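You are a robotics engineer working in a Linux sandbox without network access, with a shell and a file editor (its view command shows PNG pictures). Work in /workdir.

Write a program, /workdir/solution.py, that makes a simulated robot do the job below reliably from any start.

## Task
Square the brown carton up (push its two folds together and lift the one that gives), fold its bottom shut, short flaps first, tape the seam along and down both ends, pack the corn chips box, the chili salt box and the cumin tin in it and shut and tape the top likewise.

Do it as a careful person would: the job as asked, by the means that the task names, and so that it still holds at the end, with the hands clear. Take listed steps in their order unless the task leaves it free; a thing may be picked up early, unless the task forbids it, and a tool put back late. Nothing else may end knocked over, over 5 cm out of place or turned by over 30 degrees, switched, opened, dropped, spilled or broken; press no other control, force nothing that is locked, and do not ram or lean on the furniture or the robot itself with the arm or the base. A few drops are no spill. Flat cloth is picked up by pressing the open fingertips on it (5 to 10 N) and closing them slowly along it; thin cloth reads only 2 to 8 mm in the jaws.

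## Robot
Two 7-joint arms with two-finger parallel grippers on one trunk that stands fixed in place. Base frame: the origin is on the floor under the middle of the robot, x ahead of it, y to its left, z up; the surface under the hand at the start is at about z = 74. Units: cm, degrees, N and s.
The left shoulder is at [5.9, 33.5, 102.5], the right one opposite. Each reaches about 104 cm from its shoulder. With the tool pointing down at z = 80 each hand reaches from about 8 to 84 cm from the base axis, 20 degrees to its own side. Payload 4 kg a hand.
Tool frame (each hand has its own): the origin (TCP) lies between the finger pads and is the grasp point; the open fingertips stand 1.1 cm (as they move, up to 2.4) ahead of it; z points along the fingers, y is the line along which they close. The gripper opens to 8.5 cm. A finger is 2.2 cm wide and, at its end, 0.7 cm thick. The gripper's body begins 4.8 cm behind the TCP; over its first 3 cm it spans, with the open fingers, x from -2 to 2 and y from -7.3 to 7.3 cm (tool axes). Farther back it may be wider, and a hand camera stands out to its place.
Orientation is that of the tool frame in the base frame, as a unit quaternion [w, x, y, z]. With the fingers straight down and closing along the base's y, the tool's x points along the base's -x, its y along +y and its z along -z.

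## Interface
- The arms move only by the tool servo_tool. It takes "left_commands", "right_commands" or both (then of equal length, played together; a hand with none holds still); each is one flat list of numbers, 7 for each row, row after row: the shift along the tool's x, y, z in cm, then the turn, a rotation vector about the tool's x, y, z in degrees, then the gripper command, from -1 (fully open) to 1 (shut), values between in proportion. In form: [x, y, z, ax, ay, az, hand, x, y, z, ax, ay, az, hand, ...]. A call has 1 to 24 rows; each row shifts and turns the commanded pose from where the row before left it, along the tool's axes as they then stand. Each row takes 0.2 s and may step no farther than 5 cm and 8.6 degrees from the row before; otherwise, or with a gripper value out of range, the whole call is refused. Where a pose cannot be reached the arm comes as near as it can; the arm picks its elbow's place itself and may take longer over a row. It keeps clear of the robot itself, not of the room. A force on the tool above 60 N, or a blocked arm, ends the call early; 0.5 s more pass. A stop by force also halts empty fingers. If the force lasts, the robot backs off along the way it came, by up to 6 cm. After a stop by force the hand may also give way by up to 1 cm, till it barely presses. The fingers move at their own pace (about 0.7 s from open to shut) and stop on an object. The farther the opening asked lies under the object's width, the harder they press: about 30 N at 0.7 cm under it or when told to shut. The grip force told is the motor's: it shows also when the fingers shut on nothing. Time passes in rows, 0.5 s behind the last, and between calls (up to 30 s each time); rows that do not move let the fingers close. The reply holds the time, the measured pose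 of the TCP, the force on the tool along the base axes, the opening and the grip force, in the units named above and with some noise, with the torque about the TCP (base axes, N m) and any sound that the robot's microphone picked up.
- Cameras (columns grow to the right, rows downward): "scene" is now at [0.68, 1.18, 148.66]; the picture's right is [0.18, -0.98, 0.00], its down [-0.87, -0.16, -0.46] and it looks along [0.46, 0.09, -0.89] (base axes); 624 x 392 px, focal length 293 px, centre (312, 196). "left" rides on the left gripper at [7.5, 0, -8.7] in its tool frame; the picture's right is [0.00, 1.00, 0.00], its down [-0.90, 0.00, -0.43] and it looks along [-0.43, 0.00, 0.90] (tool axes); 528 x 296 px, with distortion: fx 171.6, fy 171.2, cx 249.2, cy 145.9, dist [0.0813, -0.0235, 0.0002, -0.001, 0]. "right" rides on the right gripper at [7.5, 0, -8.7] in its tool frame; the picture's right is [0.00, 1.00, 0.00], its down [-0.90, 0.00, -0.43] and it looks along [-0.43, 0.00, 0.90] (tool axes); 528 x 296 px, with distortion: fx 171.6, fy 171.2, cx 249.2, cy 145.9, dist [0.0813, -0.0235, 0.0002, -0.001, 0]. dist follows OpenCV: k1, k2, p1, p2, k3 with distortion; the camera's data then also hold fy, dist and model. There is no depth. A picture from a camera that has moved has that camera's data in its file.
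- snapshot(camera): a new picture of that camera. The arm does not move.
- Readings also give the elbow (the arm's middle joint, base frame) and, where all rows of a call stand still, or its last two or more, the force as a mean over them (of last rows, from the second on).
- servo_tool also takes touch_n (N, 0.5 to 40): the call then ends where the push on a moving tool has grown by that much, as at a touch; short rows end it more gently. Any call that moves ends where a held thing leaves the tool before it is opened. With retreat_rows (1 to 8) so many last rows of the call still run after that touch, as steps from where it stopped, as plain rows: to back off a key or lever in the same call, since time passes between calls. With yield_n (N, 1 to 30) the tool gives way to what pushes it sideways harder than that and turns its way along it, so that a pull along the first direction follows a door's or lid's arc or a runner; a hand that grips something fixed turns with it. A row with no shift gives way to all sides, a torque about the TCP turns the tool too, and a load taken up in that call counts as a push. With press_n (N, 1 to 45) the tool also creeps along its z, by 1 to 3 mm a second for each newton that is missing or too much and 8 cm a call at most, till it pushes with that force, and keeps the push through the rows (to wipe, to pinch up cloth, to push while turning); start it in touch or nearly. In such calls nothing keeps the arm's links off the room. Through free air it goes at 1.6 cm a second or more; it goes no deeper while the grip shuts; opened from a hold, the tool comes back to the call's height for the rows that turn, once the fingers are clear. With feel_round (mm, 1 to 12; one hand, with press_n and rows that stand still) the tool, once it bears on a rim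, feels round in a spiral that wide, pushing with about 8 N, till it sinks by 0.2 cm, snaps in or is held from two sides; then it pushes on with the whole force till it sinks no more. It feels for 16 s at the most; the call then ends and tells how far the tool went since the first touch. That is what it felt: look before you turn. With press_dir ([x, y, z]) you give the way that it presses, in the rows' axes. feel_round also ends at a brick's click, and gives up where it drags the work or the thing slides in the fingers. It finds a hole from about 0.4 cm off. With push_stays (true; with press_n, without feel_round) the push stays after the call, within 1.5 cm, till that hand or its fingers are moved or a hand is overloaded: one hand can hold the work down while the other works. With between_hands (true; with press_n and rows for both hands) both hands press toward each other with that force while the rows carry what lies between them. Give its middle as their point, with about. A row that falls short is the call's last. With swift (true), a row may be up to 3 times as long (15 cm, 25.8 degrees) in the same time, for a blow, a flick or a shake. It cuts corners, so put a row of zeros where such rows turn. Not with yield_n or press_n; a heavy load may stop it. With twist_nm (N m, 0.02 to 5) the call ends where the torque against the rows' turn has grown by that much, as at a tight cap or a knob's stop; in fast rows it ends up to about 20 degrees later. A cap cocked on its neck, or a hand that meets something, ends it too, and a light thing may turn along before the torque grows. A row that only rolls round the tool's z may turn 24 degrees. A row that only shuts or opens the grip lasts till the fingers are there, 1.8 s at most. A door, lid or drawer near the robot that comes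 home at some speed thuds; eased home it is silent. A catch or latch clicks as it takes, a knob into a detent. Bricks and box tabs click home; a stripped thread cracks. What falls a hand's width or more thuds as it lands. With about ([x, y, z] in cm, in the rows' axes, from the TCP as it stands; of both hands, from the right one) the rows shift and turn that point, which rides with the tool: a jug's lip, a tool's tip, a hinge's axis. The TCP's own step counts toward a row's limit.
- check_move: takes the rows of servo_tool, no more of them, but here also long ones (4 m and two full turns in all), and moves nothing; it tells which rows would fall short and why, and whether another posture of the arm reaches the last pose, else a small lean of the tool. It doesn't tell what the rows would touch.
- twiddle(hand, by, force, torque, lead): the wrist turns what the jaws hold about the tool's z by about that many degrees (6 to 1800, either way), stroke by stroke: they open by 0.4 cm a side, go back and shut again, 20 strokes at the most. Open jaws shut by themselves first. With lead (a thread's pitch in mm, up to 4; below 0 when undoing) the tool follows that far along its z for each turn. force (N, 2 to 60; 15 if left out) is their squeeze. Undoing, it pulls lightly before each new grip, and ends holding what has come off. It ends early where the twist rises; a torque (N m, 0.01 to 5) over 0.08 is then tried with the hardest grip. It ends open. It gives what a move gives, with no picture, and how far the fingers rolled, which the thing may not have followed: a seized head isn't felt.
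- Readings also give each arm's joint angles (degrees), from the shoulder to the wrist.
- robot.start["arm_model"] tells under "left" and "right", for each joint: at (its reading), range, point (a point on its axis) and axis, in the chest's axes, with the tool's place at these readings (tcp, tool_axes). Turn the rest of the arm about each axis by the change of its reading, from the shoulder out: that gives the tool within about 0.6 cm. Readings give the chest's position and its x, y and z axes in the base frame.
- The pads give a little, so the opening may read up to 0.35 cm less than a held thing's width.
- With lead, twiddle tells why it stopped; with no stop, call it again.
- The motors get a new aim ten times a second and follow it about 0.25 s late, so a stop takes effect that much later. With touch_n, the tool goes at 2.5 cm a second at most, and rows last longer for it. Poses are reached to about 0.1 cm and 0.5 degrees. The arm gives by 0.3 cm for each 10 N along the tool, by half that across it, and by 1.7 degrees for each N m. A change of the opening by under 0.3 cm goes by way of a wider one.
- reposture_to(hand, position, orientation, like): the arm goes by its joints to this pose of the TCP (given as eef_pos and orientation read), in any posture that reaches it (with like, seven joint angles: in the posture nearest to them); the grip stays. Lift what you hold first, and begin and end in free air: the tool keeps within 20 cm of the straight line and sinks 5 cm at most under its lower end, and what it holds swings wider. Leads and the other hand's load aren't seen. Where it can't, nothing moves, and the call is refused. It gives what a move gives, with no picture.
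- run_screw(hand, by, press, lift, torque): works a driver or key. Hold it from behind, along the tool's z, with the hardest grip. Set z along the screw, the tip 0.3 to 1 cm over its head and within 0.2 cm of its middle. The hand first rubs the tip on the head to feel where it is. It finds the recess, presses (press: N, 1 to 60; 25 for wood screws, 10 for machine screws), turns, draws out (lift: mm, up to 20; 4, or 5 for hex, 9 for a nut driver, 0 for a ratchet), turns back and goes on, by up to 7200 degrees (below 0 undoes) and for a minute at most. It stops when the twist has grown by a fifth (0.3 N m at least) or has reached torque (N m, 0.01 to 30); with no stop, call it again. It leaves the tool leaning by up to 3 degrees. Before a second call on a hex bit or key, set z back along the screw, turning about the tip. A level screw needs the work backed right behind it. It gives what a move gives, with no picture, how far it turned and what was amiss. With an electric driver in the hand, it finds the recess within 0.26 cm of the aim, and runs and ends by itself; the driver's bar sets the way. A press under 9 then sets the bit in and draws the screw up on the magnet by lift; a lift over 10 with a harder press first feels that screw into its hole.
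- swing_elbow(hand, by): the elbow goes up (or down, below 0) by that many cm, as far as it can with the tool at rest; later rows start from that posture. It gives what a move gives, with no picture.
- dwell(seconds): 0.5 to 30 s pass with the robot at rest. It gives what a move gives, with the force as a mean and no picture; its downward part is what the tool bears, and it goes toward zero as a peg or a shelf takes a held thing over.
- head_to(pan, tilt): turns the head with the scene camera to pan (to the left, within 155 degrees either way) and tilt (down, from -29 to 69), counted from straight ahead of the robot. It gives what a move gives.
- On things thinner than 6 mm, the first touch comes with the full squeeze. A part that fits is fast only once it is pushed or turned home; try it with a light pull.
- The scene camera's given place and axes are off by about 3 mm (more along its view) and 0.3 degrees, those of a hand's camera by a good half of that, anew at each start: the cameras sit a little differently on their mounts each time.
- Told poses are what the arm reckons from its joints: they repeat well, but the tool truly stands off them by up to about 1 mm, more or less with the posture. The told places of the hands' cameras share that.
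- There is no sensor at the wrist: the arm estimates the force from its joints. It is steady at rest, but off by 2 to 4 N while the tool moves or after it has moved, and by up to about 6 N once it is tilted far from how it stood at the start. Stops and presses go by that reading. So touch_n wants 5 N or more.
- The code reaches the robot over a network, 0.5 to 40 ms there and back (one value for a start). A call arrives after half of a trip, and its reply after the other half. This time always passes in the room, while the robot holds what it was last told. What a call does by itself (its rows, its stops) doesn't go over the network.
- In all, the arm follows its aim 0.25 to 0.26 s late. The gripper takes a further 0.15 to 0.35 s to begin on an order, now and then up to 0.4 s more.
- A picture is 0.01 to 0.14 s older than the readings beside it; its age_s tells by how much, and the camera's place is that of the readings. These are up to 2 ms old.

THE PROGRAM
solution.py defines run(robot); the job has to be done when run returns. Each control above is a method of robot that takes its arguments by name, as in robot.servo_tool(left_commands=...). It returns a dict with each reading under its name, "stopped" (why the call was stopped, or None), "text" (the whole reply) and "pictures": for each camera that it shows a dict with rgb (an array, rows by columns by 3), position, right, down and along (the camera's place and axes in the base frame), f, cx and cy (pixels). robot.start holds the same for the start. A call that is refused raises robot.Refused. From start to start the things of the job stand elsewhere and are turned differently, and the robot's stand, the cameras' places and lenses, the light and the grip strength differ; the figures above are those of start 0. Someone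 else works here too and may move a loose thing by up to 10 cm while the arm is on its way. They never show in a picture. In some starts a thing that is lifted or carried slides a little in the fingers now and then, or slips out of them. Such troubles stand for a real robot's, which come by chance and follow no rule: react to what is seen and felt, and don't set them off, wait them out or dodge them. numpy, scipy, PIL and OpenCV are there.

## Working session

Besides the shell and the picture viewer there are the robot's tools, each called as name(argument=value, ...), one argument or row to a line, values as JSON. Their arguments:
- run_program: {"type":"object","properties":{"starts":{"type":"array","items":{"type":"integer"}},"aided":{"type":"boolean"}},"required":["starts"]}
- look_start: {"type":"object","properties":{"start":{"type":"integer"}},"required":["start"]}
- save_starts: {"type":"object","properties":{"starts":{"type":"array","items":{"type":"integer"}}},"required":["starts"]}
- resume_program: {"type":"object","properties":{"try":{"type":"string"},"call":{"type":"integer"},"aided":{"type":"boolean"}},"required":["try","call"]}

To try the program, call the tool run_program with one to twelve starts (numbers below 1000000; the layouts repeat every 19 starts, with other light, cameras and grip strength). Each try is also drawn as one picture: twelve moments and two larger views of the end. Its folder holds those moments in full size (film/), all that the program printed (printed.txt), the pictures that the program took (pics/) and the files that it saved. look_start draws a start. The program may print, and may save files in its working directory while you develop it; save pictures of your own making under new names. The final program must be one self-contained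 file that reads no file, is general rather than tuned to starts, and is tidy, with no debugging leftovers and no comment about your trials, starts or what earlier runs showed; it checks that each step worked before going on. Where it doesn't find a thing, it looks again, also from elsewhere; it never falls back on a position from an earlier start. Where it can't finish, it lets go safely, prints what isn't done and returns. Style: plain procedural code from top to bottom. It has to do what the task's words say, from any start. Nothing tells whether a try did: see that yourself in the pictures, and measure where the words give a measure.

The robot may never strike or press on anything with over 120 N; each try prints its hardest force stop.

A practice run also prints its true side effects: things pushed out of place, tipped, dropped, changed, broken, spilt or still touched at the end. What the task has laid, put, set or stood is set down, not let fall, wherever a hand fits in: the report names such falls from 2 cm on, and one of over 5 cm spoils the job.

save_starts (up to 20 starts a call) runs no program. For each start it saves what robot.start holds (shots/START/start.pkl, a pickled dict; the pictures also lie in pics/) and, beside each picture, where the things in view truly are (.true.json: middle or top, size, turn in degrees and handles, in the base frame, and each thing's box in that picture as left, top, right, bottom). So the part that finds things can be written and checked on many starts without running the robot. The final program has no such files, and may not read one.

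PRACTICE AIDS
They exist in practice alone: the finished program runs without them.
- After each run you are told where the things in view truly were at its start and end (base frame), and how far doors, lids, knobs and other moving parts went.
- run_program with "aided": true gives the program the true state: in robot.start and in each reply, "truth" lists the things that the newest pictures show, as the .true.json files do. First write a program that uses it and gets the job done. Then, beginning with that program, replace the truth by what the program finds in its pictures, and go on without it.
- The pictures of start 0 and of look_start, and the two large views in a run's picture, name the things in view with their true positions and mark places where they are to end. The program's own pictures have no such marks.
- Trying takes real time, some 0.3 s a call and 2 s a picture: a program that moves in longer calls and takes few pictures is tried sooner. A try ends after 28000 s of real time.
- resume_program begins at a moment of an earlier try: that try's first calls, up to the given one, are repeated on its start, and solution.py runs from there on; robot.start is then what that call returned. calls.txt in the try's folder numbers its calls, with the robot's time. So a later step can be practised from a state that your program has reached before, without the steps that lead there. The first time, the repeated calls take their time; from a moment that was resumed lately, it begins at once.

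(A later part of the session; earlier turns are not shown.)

```bash
cd /workdir; ls; ls src dev; wc -l src/*.py dev/*.py; cat src/p1_core.py
```

```text
__pycache__
dev
pics
runs
shots
solution.py
src
start0
view
dev:
a1.py
aided.py
arm.py
e1.py
e10.py
e11.py
e12.py
e13.py
e14.py
e15.py
e16.py
e17.py
e18.py
e19.py
e2.py
e3.py
e4.py
e5.py
e6.py
e7.py
e8.py
e9.py
job.py
last.sh
layouts.py
lib0.py
lib1.py
mk.sh
mont.py
off.py
t.py
t1.py
truth.py
vis.py

src:
p1_core.py
p2_moves.py
p4_places.py
p5_steps.py
   480 src/p1_core.py
   215 src/p2_moves.py
   171 src/p4_places.py
   268 src/p5_steps.py
    14 dev/a1.py
    19 dev/aided.py
     1 dev/arm.py
    13 dev/e1.py
    24 dev/e10.py
    25 dev/e11.py
    27 dev/e12.py
    25 dev/e13.py
    22 dev/e14.py
    26 dev/e15.py
    22 dev/e16.py
    18 dev/e17.py
    19 dev/e18.py
    20 dev/e19.py
    24 dev/e2.py
    22 dev/e3.py
    30 dev/e4.py
    21 dev/e5.py
    18 dev/e6.py
    36 dev/e7.py
    27 dev/e8.py
    15 dev/e9.py
    12 dev/job.py
    20 dev/layouts.py
    82 dev/lib0.py
   155 dev/lib1.py
    17 dev/mont.py
    40 dev/off.py
    21 dev/t.py
    27 dev/t1.py
    88 dev/truth.py
    41 dev/vis.py
  2105 total
"""Square up a flat carton, tape its bottom, pack three goods and tape its top.

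Poses are 4 x 4 matrices, in cm and degrees. A path is a list of (pose, jaw opening).
The carton's frame has its origin on the table under its middle, x along its length, z up.
"""
from itertools import chain
from types import SimpleNamespace

import cv2
import numpy as np
from scipy.spatial.transform import Rotation

HANDS = ('left', 'right')
SIDE = {'left': -1, 'right': 1}
X, Y, Z = np.eye(3)
TABLE_Z = 74.0
OPEN = 8.5
GOOD = 0.6  # a plan with this mark is good enough
NO_LOAD = np.zeros((0, 4))

S = SimpleNamespace()  # what is known about the robot and the things


class Failed(Exception):
    """A step did not work."""


# ---------------------------------------------------------------- geometry

def sind(angle):
    return np.sin(np.radians(angle))


def cosd(angle):
    return np.cos(np.radians(angle))


def wrap(angle, period=360):
    return (angle + period / 2) % period - period / 2


def unit(v):
    return np.asarray(v, float) / np.linalg.norm(v)


def shift(x, y, z):
    pose = np.eye(4)
    pose[:3, 3] = x, y, z
    return pose


def turn(axis, angle):
    pose = np.eye(4)
    pose[:3, :3] = Rotation.from_rotvec(axis * angle, degrees=True).as_matrix()
    return pose


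def on_table(x, y, yaw):
    return shift(x, y, TABLE_Z) @ turn(Z, yaw)


def yaw_of(pose):
    return np.degrees(np.arctan2(pose[1, 0], pose[0, 0]))


def moved(pose, points):
    return np.asarray(points, float) @ pose[:3, :3].T + pose[:3, 3]


def tool_pose(point, target, z, x):
    """The pose with these z and x axes that brings a point of the tool to the target."""
    z = unit(z)
    x = unit(x - z * (x @ z))
    pose = np.eye(4)
    pose[:3, :3] = np.column_stack([x, np.cross(z, x), z])
    pose[:3, 3] = target - pose[:3, :3] @ point
    return pose


def difference(a, b):
    """The shift and the rotation vector, in the axes of pose a, that lead to pose b."""
    d = np.linalg.inv(a) @ b
    return d[:3, 3], Rotation.from_matrix(d[:3, :3]).as_rotvec(degrees=True)


def apart(a, b):
    """Distance and angle between two poses."""
    return tuple(np.linalg.norm(d) for d in difference(a, b))


def placed(frame, paths):
    return {hand: [(frame @ pose, jaws) for pose, jaws in path] for hand, path in paths.items()}


def both(make, arguments):
    """Paths for both hands, from a function of the hand's side and further arguments."""
    return {hand: [make(SIDE[hand], *a) for a in arguments] for hand in HANDS}


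def subdivide(paths, step, angle):
    """Cut the hands' paths into equally many short pieces; a shorter path waits at its end."""
    fine = {hand: [path[0]] for hand, path in paths.items()}
    for i in range(1, max(map(len, paths.values()))):
        ends = {hand: path[min(i, len(path) - 1)] for hand, path in paths.items()}
        legs = {hand: difference(fine[hand][-1][0], ends[hand][0]) for hand in paths}
        need = max(max(np.linalg.norm(d) / step, np.linalg.norm(r) / angle) for d, r in legs.values())
        count = max(1, int(np.ceil(need - 1e-6)))
        for hand, (d, r) in legs.items():
            start = fine[hand][-1][0]
            fine[hand] += [(start @ shift(*d * k / count) @ turn(r, k / count), ends[hand][1])
                           for k in range(1, count + 1)]
    return fine


# ---------------------------------------------------------------- the arms' shape and reach

def tip_z(jaws):
    """How far the fingertips stand ahead of the grasp point."""
    return np.interp(jaws, [0, 2, 4, 6, 8.5], [2.4, 2.35, 2.15, 1.8, 1.1])


def read_arm(hand, start):
    model = start['arm_model'][hand]
    chest = shift(*start['chest position'])
    chest[:3, :3] = np.transpose(start['chest axes'])
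    points = moved(chest, model['point'])
    axes = np.array([unit(chest[:3, :3] @ axis) for axis in model['axis']])
    twists = np.zeros((7, 4, 4))
    twists[:, :3, :3] = np.cross(np.eye(3), axes[:, None])
    twists[:, :3, 3] = np.cross(points, axes)
    tool_axes = np.array(model['tool_axes'])
    low, high = np.transpose(model['range'])
    return SimpleNamespace(at=np.array(model['at']), low=low, high=high, points=points, axes=axes, twists=twists,
                           tool=chest @ tool_pose(np.zeros(3), model['tcp'], tool_axes[2], tool_axes[0]))


def forward(hand, q):
    """Tool poses, joint points and joint axes for an array of postures."""
    arm = S.arm[hand]
    a = np.radians(q - arm.at)[..., None, None]
    links = np.eye(4) + np.sin(a) * arm.twists + (1 - np.cos(a)) * (arm.twists @ arm.twists)
    for i in range(1, 7):
        links[..., i, :, :] = links[..., i - 1, :, :] @ links[..., i, :, :]
    points = (links[..., :3, :3] @ arm.points[..., None])[..., 0] + links[..., :3, 3]
    axes = (links[..., :3, :3] @ arm.axes[..., None])[..., 0]
    return links[..., 6, :, :] @ arm.tool, points, axes


def step_toward(hand, q, target):
    """The least joint motion toward a pose, as the servo makes it, and the error before it."""
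    tool, points, axes = forward(hand, q)
    twist = np.cross(tool[:, :3, :3], target[:3, :3], axis=-2).sum(-1) / 2
    error = np.hstack([target[:3, 3] - tool[:, :3, 3], 20 * twist])
    jacobian = np.concatenate([np.cross(axes, tool[:, None, :3, 3] - points), 20 * axes], -1)
    normal = jacobian.transpose(0, 2, 1) @ jacobian + 0.3 * np.eye(6)
    change = (jacobian @ np.linalg.solve(normal, error[..., None]))[..., 0]
    change /= np.maximum(1, np.abs(change).max(-1, keepdims=True) / 0.6)
    return q + np.degrees(change), np.abs(tool - target).max((1, 2))


def joint_margin(hand, q):
    return np.minimum(q - S.arm[hand].low, S.arm[hand].high - q).min(-1)


def postures(hand, pose):
    """Many different sets of joint angles that bring the tool to a pose."""
    q = np.random.default_rng(0).uniform(S.arm[hand].low, S.arm[hand].high, (240, 7))
    for _ in range(22):
        q, error = step_toward(hand, q, pose)
    q = wrap(q)
    return q[(error < 0.02) & (joint_margin(hand, q) > 2)]


def hand_balls(jaws):
    """Balls (x, y, z, radius) that fill the gripper, its camera and the wrist."""
    finger = [(0, jaws / 2, tip_z(jaws) - 1, 1.0), (0, jaws / 2 + 0.6, tip_z(jaws) - 3, 1.3),
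              (0, 2.0 + 0.42 * jaws, tip_z(jaws) - 5.6, 1.9), (0, 4.4 + 0.13 * jaws, -7, 2.0),
              (5.7, 2.4, -15.7, 3.0)]
    body = [(0, 0, -8, 3.2), (0, 0, -12, 4.0), (-3.8, 0, -10, 2.4), (8.2, 0, -9.7, 2.4),
            (0, 0, -18, 4.5), (0, 0, -24, 5.0)]
    return np.array(finger + [(x, -y, z, r) for x, y, z, r in finger] + body)


def arm_balls(hand, q, jaws):
    """Balls that fill the arm, the hand and its load, for postures [time, choice, joint]."""
    tool, points, _ = forward(hand, q)
    local = np.array([np.vstack([hand_balls(w), S.load[hand]]) for w in jaws])[:, None]
    ends = local[..., :3] @ tool[..., :3, :3].swapaxes(-1, -2) + tool[..., None, :3, 3]
    shares = np.array([[1, 0, 0], [1, 0, 0], [.7, .3, 0], [.45, .55, 0], [.22, .78, 0], [0, 1, 0],
                       [0, .75, .25], [0, .5, .5], [0, .25, .75], [0, 0, 1]])
    links = shares @ points[..., [1, 3, 5], :]
    links[..., 0, 2] -= 13
    return np.concatenate([links, ends], -2), np.r_[6.5, 7, 6.5, 6.5, 6.5, 7.5, 6.5, 6, 5.5, 6, local[0, 0, :, 3]]


def ball_gap(a, radii_a, b, radii_b):
    square = (a * a).sum(-1)[..., :, None] + (b * b).sum(-1)[..., None, :] - 2 * a @ b.swapaxes(-1, -2)
    return (np.sqrt(np.maximum(square, 0)) - radii_a[:, None] - radii_b).min((-1, -2))


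def obstacles(skip):
    """Boxes (pose, half size) for the robot's trunk, the bounds of the work space and the things."""
    boxes = [(shift(-2, 0, 80), (8, 8, 80)), (shift(0, 153, 100), (200, 100, 100)),
             (shift(200, 0, 100), (100, 200, 100)), (shift(-122, 0, 100), (100, 200, 100))]
    for name, pose in S.where.items():
        if name not in skip:
            boxes += [(pose @ shift(*np.add(low, high) / 2), np.subtract(high, low) / 2)
                      for low, high in S.shape[name]]
    return boxes


def box_gap(balls, radii, skip):
    gap = np.inf
    for pose, half in obstacles(skip):
        outside = np.maximum(np.abs((balls - pose[:3, 3]) @ pose[:3, :3]) - half, 0)
        gap = np.minimum(gap, (np.sqrt(np.einsum('...i,...i', outside, outside)) - radii).min(-1))
    return gap


def own_gap(balls, radii):
    """How far an arm's wrist and hand stay from its upper part."""
    return ball_gap(balls[..., :6, :], radii[:6], balls[..., 9:, :], radii[9:])


def free_room(balls, radii, skip=()):
    """How far an arm's balls stay from the table, the obstacles and the arm's own upper part."""
    return np.min([(balls[..., 2] - radii).min(-1) - TABLE_Z + 0.6, box_gap(balls, radii, skip),
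                   own_gap(balls, radii)], axis=0)


def hand_room(waypoint, skip):
    balls = hand_balls(waypoint[1])
    return box_gap(moved(waypoint[0], balls[:, :3]), balls[:, 3], skip)


def other(hand):
    return HANDS[1 - HANDS.index(hand)]


def resting_balls(hand):
    return arm_balls(hand, joints(hand)[None, None], [S.goal[hand][1]])


def follow(hand, path, skip):
    """Postures from which the arm gets through a fine path, each with a mark from 0 (barely) to 1 (easily)."""
    track = [postures(hand, path[0][0])]
    for pose, _ in path[1:]:
        q, error = step_toward(hand, step_toward(hand, track[-1], pose)[0], pose)
        good = (error < 0.3) & (joint_margin(hand, q) > 1) & (np.abs(q - track[-1]).max(-1) < 25)
        track = [t[good] for t in track + [q]]
        if not good.any():
            return None
    track = np.array(track)
    if track.size == 0:
        return None
    balls, radii = arm_balls(hand, track, [jaws for _, jaws in path])
    marks = np.minimum([joint_margin(hand, track).min(0) / 15,
                        free_room(balls[..., :10, :], radii[:10], set(skip) - {'carton'}).min(0) / 4,
                        own_gap(balls, radii).min(0) / 3,
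                        np.full(len(track[0]), box_gap(balls[:, 0, 10:], radii[10:], skip).min() / 1.5)], 1.3)
    effort = np.abs((track[0] - joints(hand)) * (1, 1.5, 0.8, 1, 0.5, 0.6, 0.3)).max(-1) / 500
    mark, liking = np.minimum(marks.min(0), 1), marks.mean(0) / 2 - effort
    best = [i for i in np.argsort(-mark - liking) if mark[i] > 0][:20]
    if not best or (balls[:, 0, 10:, 2] - radii[10:]).min() < TABLE_Z - 0.6:
        return None
    return SimpleNamespace(q=track[0, best], mark=mark[best], liking=liking[best], balls=balls[:, best], radii=radii)


def plan(paths, skip=()):
    """Start postures for the hands' paths, the best first, and their mark; None if there are none."""
    found = []
    for hand, path in subdivide(paths, 3.0, 7.0).items():
        found.append(follow(hand, path, skip))
        if not found[-1]:
            return None
    a, b = found[0], found[-1]
    mark, liking = a.mark, a.liking
    if len(found) == 2:
        if ball_gap(a.balls[:, 0, 10:], a.radii[10:], b.balls[:, 0, 10:], b.radii[10:]).min() < 0:
            return None
        gap = np.array([np.minimum(ball_gap(a.balls[:, [i], :10], a.radii[:10], b.balls, b.radii),
                                   ball_gap(a.balls[:, [i]], a.radii, b.balls[:, :, :10], b.radii[:10])).min(0)
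                        for i in range(len(a.q))])
        mark, liking = np.minimum(np.minimum.outer(a.mark, b.mark), gap / 3), np.add.outer(a.liking, b.liking) / 2
    ranked = [index for index in sorted(np.ndindex(mark.shape), key=lambda i: -mark[i] - liking[i]) if mark[index] > 0]
    if not ranked:
        return None
    starts = []
    for index in ranked:
        q = np.array([arm.q[i] for arm, i in zip(found, index)])
        if len(starts) < 6 and all(np.abs(q - earlier).max() > 30 for earlier in starts):
            starts.append(q)
    return SimpleNamespace(starts=[dict(zip(paths, q)) for q in starts], paths=paths, mark=mark.max(),
                           rank=(mark + liking).max(), swept=(a.balls[:, 0], a.radii))


def best_plan(options, skip=(), enough=0.9):
    """The best plan for one of several alternative paths, with that alternative's key, or None."""
    best = None
    for key, paths in options.items():
        found = plan(paths, skip)
        if found and (best is None or found.rank > best.rank):
            best, found.key = found, key
            if best.mark >= enough:
                break
    return best


def mark_of(found):
    return found.mark if found else 0


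def route(hand, goal, jaws):
    """Postures that lead from the present one to the goal clear of everything, or None."""
    start, arm, rest = joints(hand), S.arm[hand], resting_balls(other(hand))
    shares = np.linspace(0, 1, 21)[:, None, None]

    def room(q):
        balls, radii = arm_balls(hand, q, [jaws] * len(q))
        return np.minimum(free_room(balls, radii), ball_gap(balls, radii, *rest) - 1.5)

    def clear(a, b):
        q = a + shares * (b - a)
        wanted = np.minimum(5, np.minimum(first + np.abs(q - start).max(-1) / 10,
                                          last + np.abs(q - goal).max(-1) / 10) - 0.7)
        return (room(q) > wanted).all(0)

    first, last = room(np.array([[start, goal]]))[0]
    if last < -1.5:
        return None
    if clear(start[None], goal[None])[0]:
        return [goal]
    reached, leading = [], []
    for spread in (15, 25, 40, 40, 60, 60, 90):
        via = start + S.random.uniform(-0.1, 1.1, (120, 1)) * (goal - start) + S.random.normal(0, spread, (120, 7))
        via = np.clip(via, arm.low + 6, arm.high - 6)
        via = via[room(via[None])[0] > 5]
        if len(via):
            reached += list(via[clear(start[None], via)])
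            leading += list(via[clear(via, goal[None])])
        pairs = sorted(((a, b) for a in reached[:60] for b in leading[:60]),
                       key=lambda ab: np.abs(np.diff([start, *ab, goal], axis=0)).max(-1).sum())[:150]
        if pairs:
            good = clear(*np.transpose(pairs, (1, 0, 2)))
            if good.any():
                return [*pairs[good.argmax()], goal]
    return None


# ---------------------------------------------------------------- moving

def pose_of(hand):
    w, x, y, z = S.last[hand + '_orientation']
    pose = shift(*S.last[hand + '_eef_pos'])
    pose[:3, :3] = Rotation.from_quat([x, y, z, w]).as_matrix()
    return pose


def joints(hand):
    return np.array(S.last[hand + '_joint angles'], float)


def force(hand):
    return np.array(S.last[hand + '_force'], float)


def width(hand):
    return S.last[hand + '_grip_width']


def wait(seconds):
    S.last = S.robot.dwell(seconds=seconds)


def play(rows):
    """Send up to 24 fine steps for both hands."""
    commands = {}
    for hand, path in rows.items():
        numbers = []
        for pose, jaws in path:
            numbers += [*np.concatenate(difference(S.aim[hand], pose)), np.clip(1 - 2 * jaws / OPEN, -1, 1)]
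            S.aim[hand] = pose
        commands[hand + '_commands'] = [float(n) for n in numbers]
    S.last = S.robot.servo_tool(**commands)
    S.heard += [line for line in S.last['text'].split('\n') if line.startswith('heard')]


def go(paths, step=3.0, rest=0):
    """Move along the paths, at most `step` cm a row, and stand still for `rest` rows."""
    paths = {hand: list(paths.get(hand, [S.goal[hand]])) for hand in HANDS}
    S.goal = {hand: path[-1] for hand, path in paths.items()}
    for _ in range(12):
        fine = subdivide({hand: [(S.aim[hand], 0)] + path for hand, path in paths.items()}, step, min(7, 1 + 3 * step))
        fine = {hand: path[1:] + path[-1:] * rest for hand, path in fine.items()}
        for first in range(0, len(fine['left']), 24):
            play({hand: path[first:first + 24] for hand, path in fine.items()})
            if S.last['stopped'] or 'out of reach' in S.last['text']:
                break
        else:
            return
        S.aim = {hand: pose_of(hand) for hand in HANDS}
        if 'left the tool' not in (S.last['stopped'] or ''):
            break
        off = [sum(apart(S.aim[hand], pose)[0] for hand, (pose, _) in zip(HANDS, row))
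               for row in zip(*(fine[hand][first:first + 24] for hand in HANDS))]
        paths = {hand: path[first + int(np.argmin(off)):] for hand, path in fine.items()}
    S.goal = {hand: (S.aim[hand], S.goal[hand][1]) for hand in HANDS}
    raise Failed(S.last['stopped'] or 'a pose is out of reach')


def reposture(hand, pose, q):
    x, y, z, w = Rotation.from_matrix(pose[:3, :3]).as_quat().tolist()
    S.last = S.robot.reposture_to(hand=hand, position=pose[:3, 3].tolist(), orientation=[w, x, y, z], like=q.tolist())
    if S.last['stopped']:
        S.aim = {h: pose_of(h) for h in HANDS}
        S.goal[hand] = (S.aim[hand], S.goal[hand][1])
        raise Failed(S.last['stopped'])
    S.aim[hand] = pose
    S.goal[hand] = (pose, S.goal[hand][1])


def travel(hand, q, pose, jaws):
    """Bring an arm through free air to a posture and its pose; tells whether there was a way."""
    for _ in range(5):
        stations = route(hand, q, S.goal[hand][1])
        if stations is None:
            return False
        steps, start = [], joints(hand)
        for station in stations:
            count = int(np.ceil(np.abs(station - start).max() / 35))
            steps += [start + (station - start) * k / count for k in range(1, count + 1)]
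            start = station
        try:
            for posture in steps[:-1]:
                reposture(hand, forward(hand, posture)[0], posture)
            reposture(hand, pose, q)
        except S.robot.Refused:
            continue
        if jaws != S.goal[hand][1]:
            go({hand: [(pose, jaws)]}, rest=3)
        return True
    return False


def park(hand):
    """Lift a hand to its own side, where it hides nothing and is in nobody's way."""
    spots = [tool_pose(np.zeros(3), (x, -SIDE[hand] * y - 8, z), -Z, turn(Z, yaw)[:3, 0])
             for x, y, z in ((36, 42, 106), (40, 38, 114)) for yaw in (0, 90, 180, 270)]
    if any(apart(S.aim[hand], pose)[0] < 1 for pose in spots):
        return
    plans = filter(None, (plan({hand: [(pose, S.goal[hand][1])]}) for pose in spots))
    if not any(travel(hand, p.starts[0][hand], *p.paths[hand][0]) for p in sorted(plans, key=lambda p: -p.rank)):
        raise Failed(f'the {hand} arm finds no way to its side')


def take_up(chosen):
    """Bring the arms to the start of planned paths, moving one aside if it bars the other's way."""
    hands = list(chosen.paths)
    if len(hands) == 1 and ball_gap(*chosen.swept, *resting_balls(other(hands[0]))).min() < 5:
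        park(other(hands[0]))
    for aside in (None, *HANDS):
        if aside:
            park(aside)
        for start in chosen.starts:
            waiting = hands
            for _ in hands:
                waiting = [hand for hand in waiting if not travel(hand, start[hand], *chosen.paths[hand][0])]
            if not waiting:
                return
    raise Failed('the arms find no way to their places')


def begin(robot):
    S.robot, S.last = robot, robot.start
    S.arm = {hand: read_arm(hand, robot.start) for hand in HANDS}
    S.aim = {hand: pose_of(hand) for hand in HANDS}
    S.goal = {hand: (S.aim[hand], OPEN) for hand in HANDS}
    S.load = {hand: NO_LOAD for hand in HANDS}
    S.where, S.shape, S.heard, S.home = {}, {}, [], None
    S.random = np.random.default_rng(1)
```

```bash
cd /workdir; cat src/p2_moves.py
```

```text
# ---------------------------------------------------------------- the things' sizes

END, WALL, FLAP = 11.2, 7.65, 7.6      # from the carton's middle to its end walls and long walls; a flap's length
MIDDLE = {'lying': 7.85, 'bottom': 12.6, 'top': 5.3}   # height of the walls' middle, by the side that is up
CARTON = {'flat': [((-11.2, -12.7, 0), (26.2, 12.7, 1.4))],
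          'lying': [((-11.4, -12.7, 0), (11.4, 12.7, 15.7))],
          'bottom': [((-11.4, -7.9, 0), (11.4, 7.9, 25.3))],
          'top': [((-11.4, -7.9, 0), (11.4, 7.9, 18)), ((-11.4, -14.5, 10), (11.4, 14.5, 17))]}
GOODS = {'corn chips box': (12, 5.5, 4), 'chili salt box': (8, 4.8, 3.6), 'cumin tin': (5.2, 5.2, 3.8)}
# where the goods go: across the carton, at what level, and how far off their middle they are held
PACKED = {'corn chips box': (0, 0.4, 2), 'chili salt box': (2.8, 4.4, 0), 'cumin tin': (-4.1, 4.4, 0)}
SPREAD = 58                            # how far the top's long flaps stay bent outward for packing
SLANTS, SAG = (40, 30, 20, 10, 0), 4   # the hand's slant on the gun's handle, best first; the lifted gun's sag
LEG = 5.0                              # how far the tape runs down each end
FIRST, LAST, CUTTING = -12, -63, -37   # the gun's tilt on the first end, on the last end and for the cut
SHAPES = {'carton': CARTON['flat'],
          'tape gun': [((-1.9, -4.5, 0), (8.9, 6.3, 5.8)), ((8, -6.3, 0), (15.4, 1, 5.8)),
                       ((-15.4, -3, 0), (0, -0.6, 4.5))],
          'leaflet': [((-21, -9.7 + 4.5 * k, 0), (21, 9.7, 9 + 9 * k)) for k in range(3)],
          **{name: [((-a / 2, -b / 2, 0), (a / 2, b / 2, h))] for name, (a, b, h) in GOODS.items()}}
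ROLLER = shift(14.15, -5.05, 2.9)      # the tape gun's roller, in the frame of the lying gun
GUN_BALLS = np.array([(-10.6, 5.9, 0, 5.6), (-1, 0, 0, 1.5), (-4, 1, 1.5, 2), (-4, 1, -1.5, 2),
                      (-23, 3.2, 0, 2), (-28, 3.2, 0, 2)])


# ---------------------------------------------------------------- hand poses, in the frame of the thing worked on

def raised(waypoint, height):
    return shift(0, 0, height) @ waypoint[0], waypoint[1]


def paired(rows):
    """Paths for both hands, from rows of (left waypoint, right waypoint)."""
    return dict(zip(HANDS, map(list, zip(*rows))))


def part(paths, first, last=None):
    return {hand: path[first:last] for hand, path in paths.items()}


def on_flat(side, height):
    """Fingertips on the flat carton, left and right of its middle."""
    return tool_pose((0, 0, tip_z(4)), (7.5 + 10 * side, 0, height), -Z * cosd(6) - side * X * sind(6), side * X), 4.0


def at_left_fold(along, lean):
    """Both fingertips on the table, against the left fold."""
    return tool_pose((-1.1, 0, tip_z(OPEN)), (along - 11, 0, 0.15 + 2.2 * sind(lean)),
                     X * sind(lean) - Z * cosd(lean), -X), OPEN


def hook(along, height, facing, lean=14):
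    """The inside of one fingertip at a spot, with the other finger to the left of it."""
    return tool_pose((0, facing * OPEN / 2, tip_z(OPEN)), (along, 0, height),
                     -Z * cosd(lean) - X * sind(lean), facing * Y), OPEN


def folds_squeezed(facing, angle, squeeze, slide=0, lean=4):
    """The hands at both folds, with the right one lifted by an angle about the bottom wall's right crease."""
    drop = np.clip((angle - 8) / 25, 0, 1.3)
    return (at_left_fold(slide + squeeze, lean),
            hook(11 + slide + 15 * cosd(angle) - squeeze, 0.5 + 15 * sind(angle) - drop, facing))


def corner_hooked(facing, angle, slide, lift=0):
    """One fingertip on top of the opened carton, the other round its upper right crease."""
    return hook(10.8 + slide + 15 * cosd(angle), 15 * sind(angle) - 1.4 + lift, facing)


def opening_paths(facing):
    """Squeeze the folds, lift the right one, bend the carton past square and let it come back."""
    left, right = folds_squeezed(facing, 0, -1.5)
    away = raised(at_left_fold(1, 15), 14)
    rows = [(raised(left, 7), raised(right, 7)), (left, right)]
    rows += [folds_squeezed(facing, *a) for a in (
        (0, 0.7), (4, 0.7), (4, 2.2), (10, 2.0), (15, 1.4), (20, 0.9), (30, 0.5), (40, 0, 0, 8), (50, 0, 2, 12),
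        (60, 0, 6, 18), (70, 0, 10, 25), (80, 0, 13, 32), (90, 0, 14, 36), (98, 0, 14, 36))]
    rows += [(left, corner_hooked(facing, 100, 14)) for left in (rows[-1][0], raised(at_left_fold(11, 36), 1), away)]
    rows += [(away, corner_hooked(facing, angle, 13)) for angle in (108, 116, 124, 131)]
    rows += [(away, corner_hooked(facing, angle, 13, lift))
             for angle, lift in ((120, 0.2), (110, 0.2), (100, 0.4), (90, 1.1), (78, 1.1))]
    return paired(rows + [(away, hook(28, 19, facing, 3))])


def dragging_paths(start, end, depth=0.0):
    """Press on the flat carton with both hands and slide it to another place."""
    step, twist = difference(start, end)

    def press(side, share, height):
        pose, jaws = on_flat(side, height)
        return start @ shift(*step * share) @ turn(twist, share) @ pose, jaws

    return both(press, [(0, 8), (0, 2)] + [(k / 4, 1 - depth) for k in range(5)] + [(1, 8)])


def at_end_wall(side, roll, cone, gap, jaws):
    """Both fingertips on an end wall, from the carton's axis; the wrist stands off that axis toward `roll`."""
    up = moved(turn(X, roll), Z)
    camera = 1 if cone < 50 else -1
    return tool_pose((1.1 * camera, 0, tip_z(jaws)), side * (END + 0.2 + gap) * X,
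                     -side * X * cosd(cone) - up * sind(cone), camera * up), jaws


def carry_paths(start, end, before, after, angle, roll, cone, lift=1.2):
    """Squeeze the carton's ends, lift it, roll it by an angle about its length and set it down at `end`."""
    step, twist = difference(start, end)
    offset = moved(turn(X, -angle), Z) * (3.0 if angle == 0 else 1.6 * (after == 'top'))
    jaws = 4.0 if angle else 6.0

    def hold(side, share, above, gap, rise=0):
        height = MIDDLE[before] * cosd(angle * share) + MIDDLE[after] * abs(sind(angle * share)) + above
        middle = start @ shift(*step * share + height * Z) @ turn(twist, share) @ turn(X, angle * share)
        return raised((middle @ shift(*offset) @ at_end_wall(side, roll, cone, gap, jaws)[0], jaws), rise)

    rise = 6 if angle else 11
    return both(hold, [(0, 0, 2.5, rise), (0, 0, 1.5), (0, 0, -0.6)] + [(k / 6, lift, -0.6) for k in range(7)]
                + [(1, 0, -0.6), (1, 0, 1.5), (1, 0, 2.5, rise)])


def at_flap(out, crease, angle, gap, radius, lean, jaws, face=1):
    """Both fingertips on a flap's outer (face 1) or inner (-1) side; at angle 0 the flap stands upright."""
    normal = face * (out * cosd(angle) + Z * sind(angle))
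    spot = crease + radius * (Z * cosd(angle) - out * sind(angle)) + (0.2 + gap) * normal
    z, x = -Z * cosd(lean) - out * sind(lean), out * cosd(lean) - Z * sind(lean)
    return tool_pose((0, 0, tip_z(jaws)), spot + 1.1 * abs(x @ normal) * normal, z, x), jaws


def short_flap_paths(up):
    """Bend both short flaps in, well past level, so that they stay level."""
    def push(side, angle, gap=0, rise=0):
        lean = np.interp(angle, (10, 60), (2, 9))
        return raised(at_flap(side * X, side * END * X + (MIDDLE[up] + 4.7) * Z, angle, gap, 6, lean, 5), rise)

    return both(push, [(0, 2.5, 5), (0, 2.5)] + [(a,) for a in np.linspace(0, 152, 11)]
                + [(a,) for a in np.linspace(135, 70, 5)] + [(70, 0, 9)])


def long_flap_paths(up):
    """Press both long flaps shut."""
    def push(side, angle, gap=0, rise=0):
        lean = np.interp(angle, (10, 70), (2, 22))
        return raised(at_flap(side * Y, side * WALL * Y + (MIDDLE[up] + 5.1) * Z, angle, gap, 5.5, lean, 8), rise)

    spread = SPREAD * (up == 'top')
    out = 3 + spread / 10
    return both(push, [(-spread, out, 7 + spread / 10), (-spread, out)] + [(a,) for a in np.linspace(-spread, 96, 10)]
                + [(a,) for a in (75, 55, 35)] + [(35, 0, 8)])


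def spreading_paths():
    """Bend both long flaps of the top outward, to let a hand in."""
    def push(side, angle, gap=0, rise=0):
        return raised(at_flap(side * Y, side * WALL * Y + (MIDDLE['top'] + 5.1) * Z, angle, gap, 6, 12, 8, -1), rise)

    return both(push, [(0, 1.3, 7), (0, 1.3)] + [(a,) for a in np.linspace(0, -100, 8)] + [(-70,), (-45,), (-45, 0, 8)])


def gun_grip(slant):
    """The tool's pose on the gun's handle, in the roller's frame."""
    return tool_pose(np.zeros(3), (-19, 3.25, 0.3), X * sind(slant) - Z * cosd(slant), X)


def roller_at(along, height, tilt):
    """The roller's frame over the seam; at tilt 0 the gun hangs straight down from its handle."""
    return tool_pose(np.zeros(3), (along, 0, height), Y, X * sind(tilt) - Z * cosd(tilt))


def on_lid(along, height, lean):
    """The open fingertips on both long flaps, astride the seam."""
    out = X * cosd(35) - Y * sind(35)
    return tool_pose((1.1 * np.sign(lean), 0, tip_z(OPEN)), (along, 0, height),
                     -Z * cosd(lean) - out * sind(lean), out), OPEN


def beside_lid(along, height, lean):
    pose, jaws = on_lid(along, height, lean)
    return shift(0, -16, 8) @ pose, jaws


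def taping_paths(up, grip):
    """An outline of the taping: the left hand holds the flaps ahead of the gun, then behind it."""
    lid = MIDDLE[up] + 5.3
    ahead, behind = (6, lid, 15), (-6, lid, -10)
    left = ([raised(on_lid(*ahead), 9)] + [on_lid(*ahead)] * 4 + [raised(on_lid(*ahead), 4)]
            + [beside_lid(*ahead), beside_lid(*behind), raised(on_lid(*behind), 4)]
            + [on_lid(*behind)] * 5 + [raised(on_lid(*behind), 9)])
    right = [(-16, 4, FIRST), (-14.5, -LEG, FIRST), (-12, -LEG, FIRST), (-12, 1.5, FIRST)] + [(-5, 1, FIRST)] * 3 \
        + [(8, 1, CUTTING)] * 3 + [(12, 1, LAST), (12, -LEG, LAST), (12, -LEG, CUTTING), (15, -LEG, CUTTING),
                                   (17, 4, CUTTING)]
    return {'left': left, 'right': [(roller_at(x, lid + z, tilt) @ grip, 0.0) for x, z, tilt in right]}


def gun_paths(frame, grip, jaws):
    return {'right': [raised((frame @ ROLLER @ grip, jaws), height) for height in (9, 0, 14)]}


def packing_path(name, frame, carton, spin, facing, way):
    """Take one of the goods from above and set it down at its place across the carton's middle."""
    _, breadth, height = GOODS[name]
    across, level, offset = PACKED[name]
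    jaws = breadth + 2

    def grasp(at, side):
        return at @ tool_pose(np.zeros(3), (-side * offset, 0, height - 1.2), -Z, side * X)

    pick = grasp(frame @ turn(Z, spin), 1)
    place = grasp(carton @ shift(0, across, level) @ turn(Z, 90), facing)
    high, over = (shift(0, 0, TABLE_Z + 23.5 - pose[2, 3]) @ pose for pose in (pick, place))
    angle = wrap(yaw_of(over) - yaw_of(high))
    angle -= 360 * np.sign(angle) * way
    between = [shift(*(over - high)[:3, 3] * k / 3) @ high @ turn(Z, -angle * k / 3) for k in range(4)]
    return ([raised((pick, jaws), 11), (pick, jaws)] + [(pose, 0.0) for pose in [pick, *between, place]]
            + [(place, breadth + 1.2), (over, breadth + 1.2)])
```

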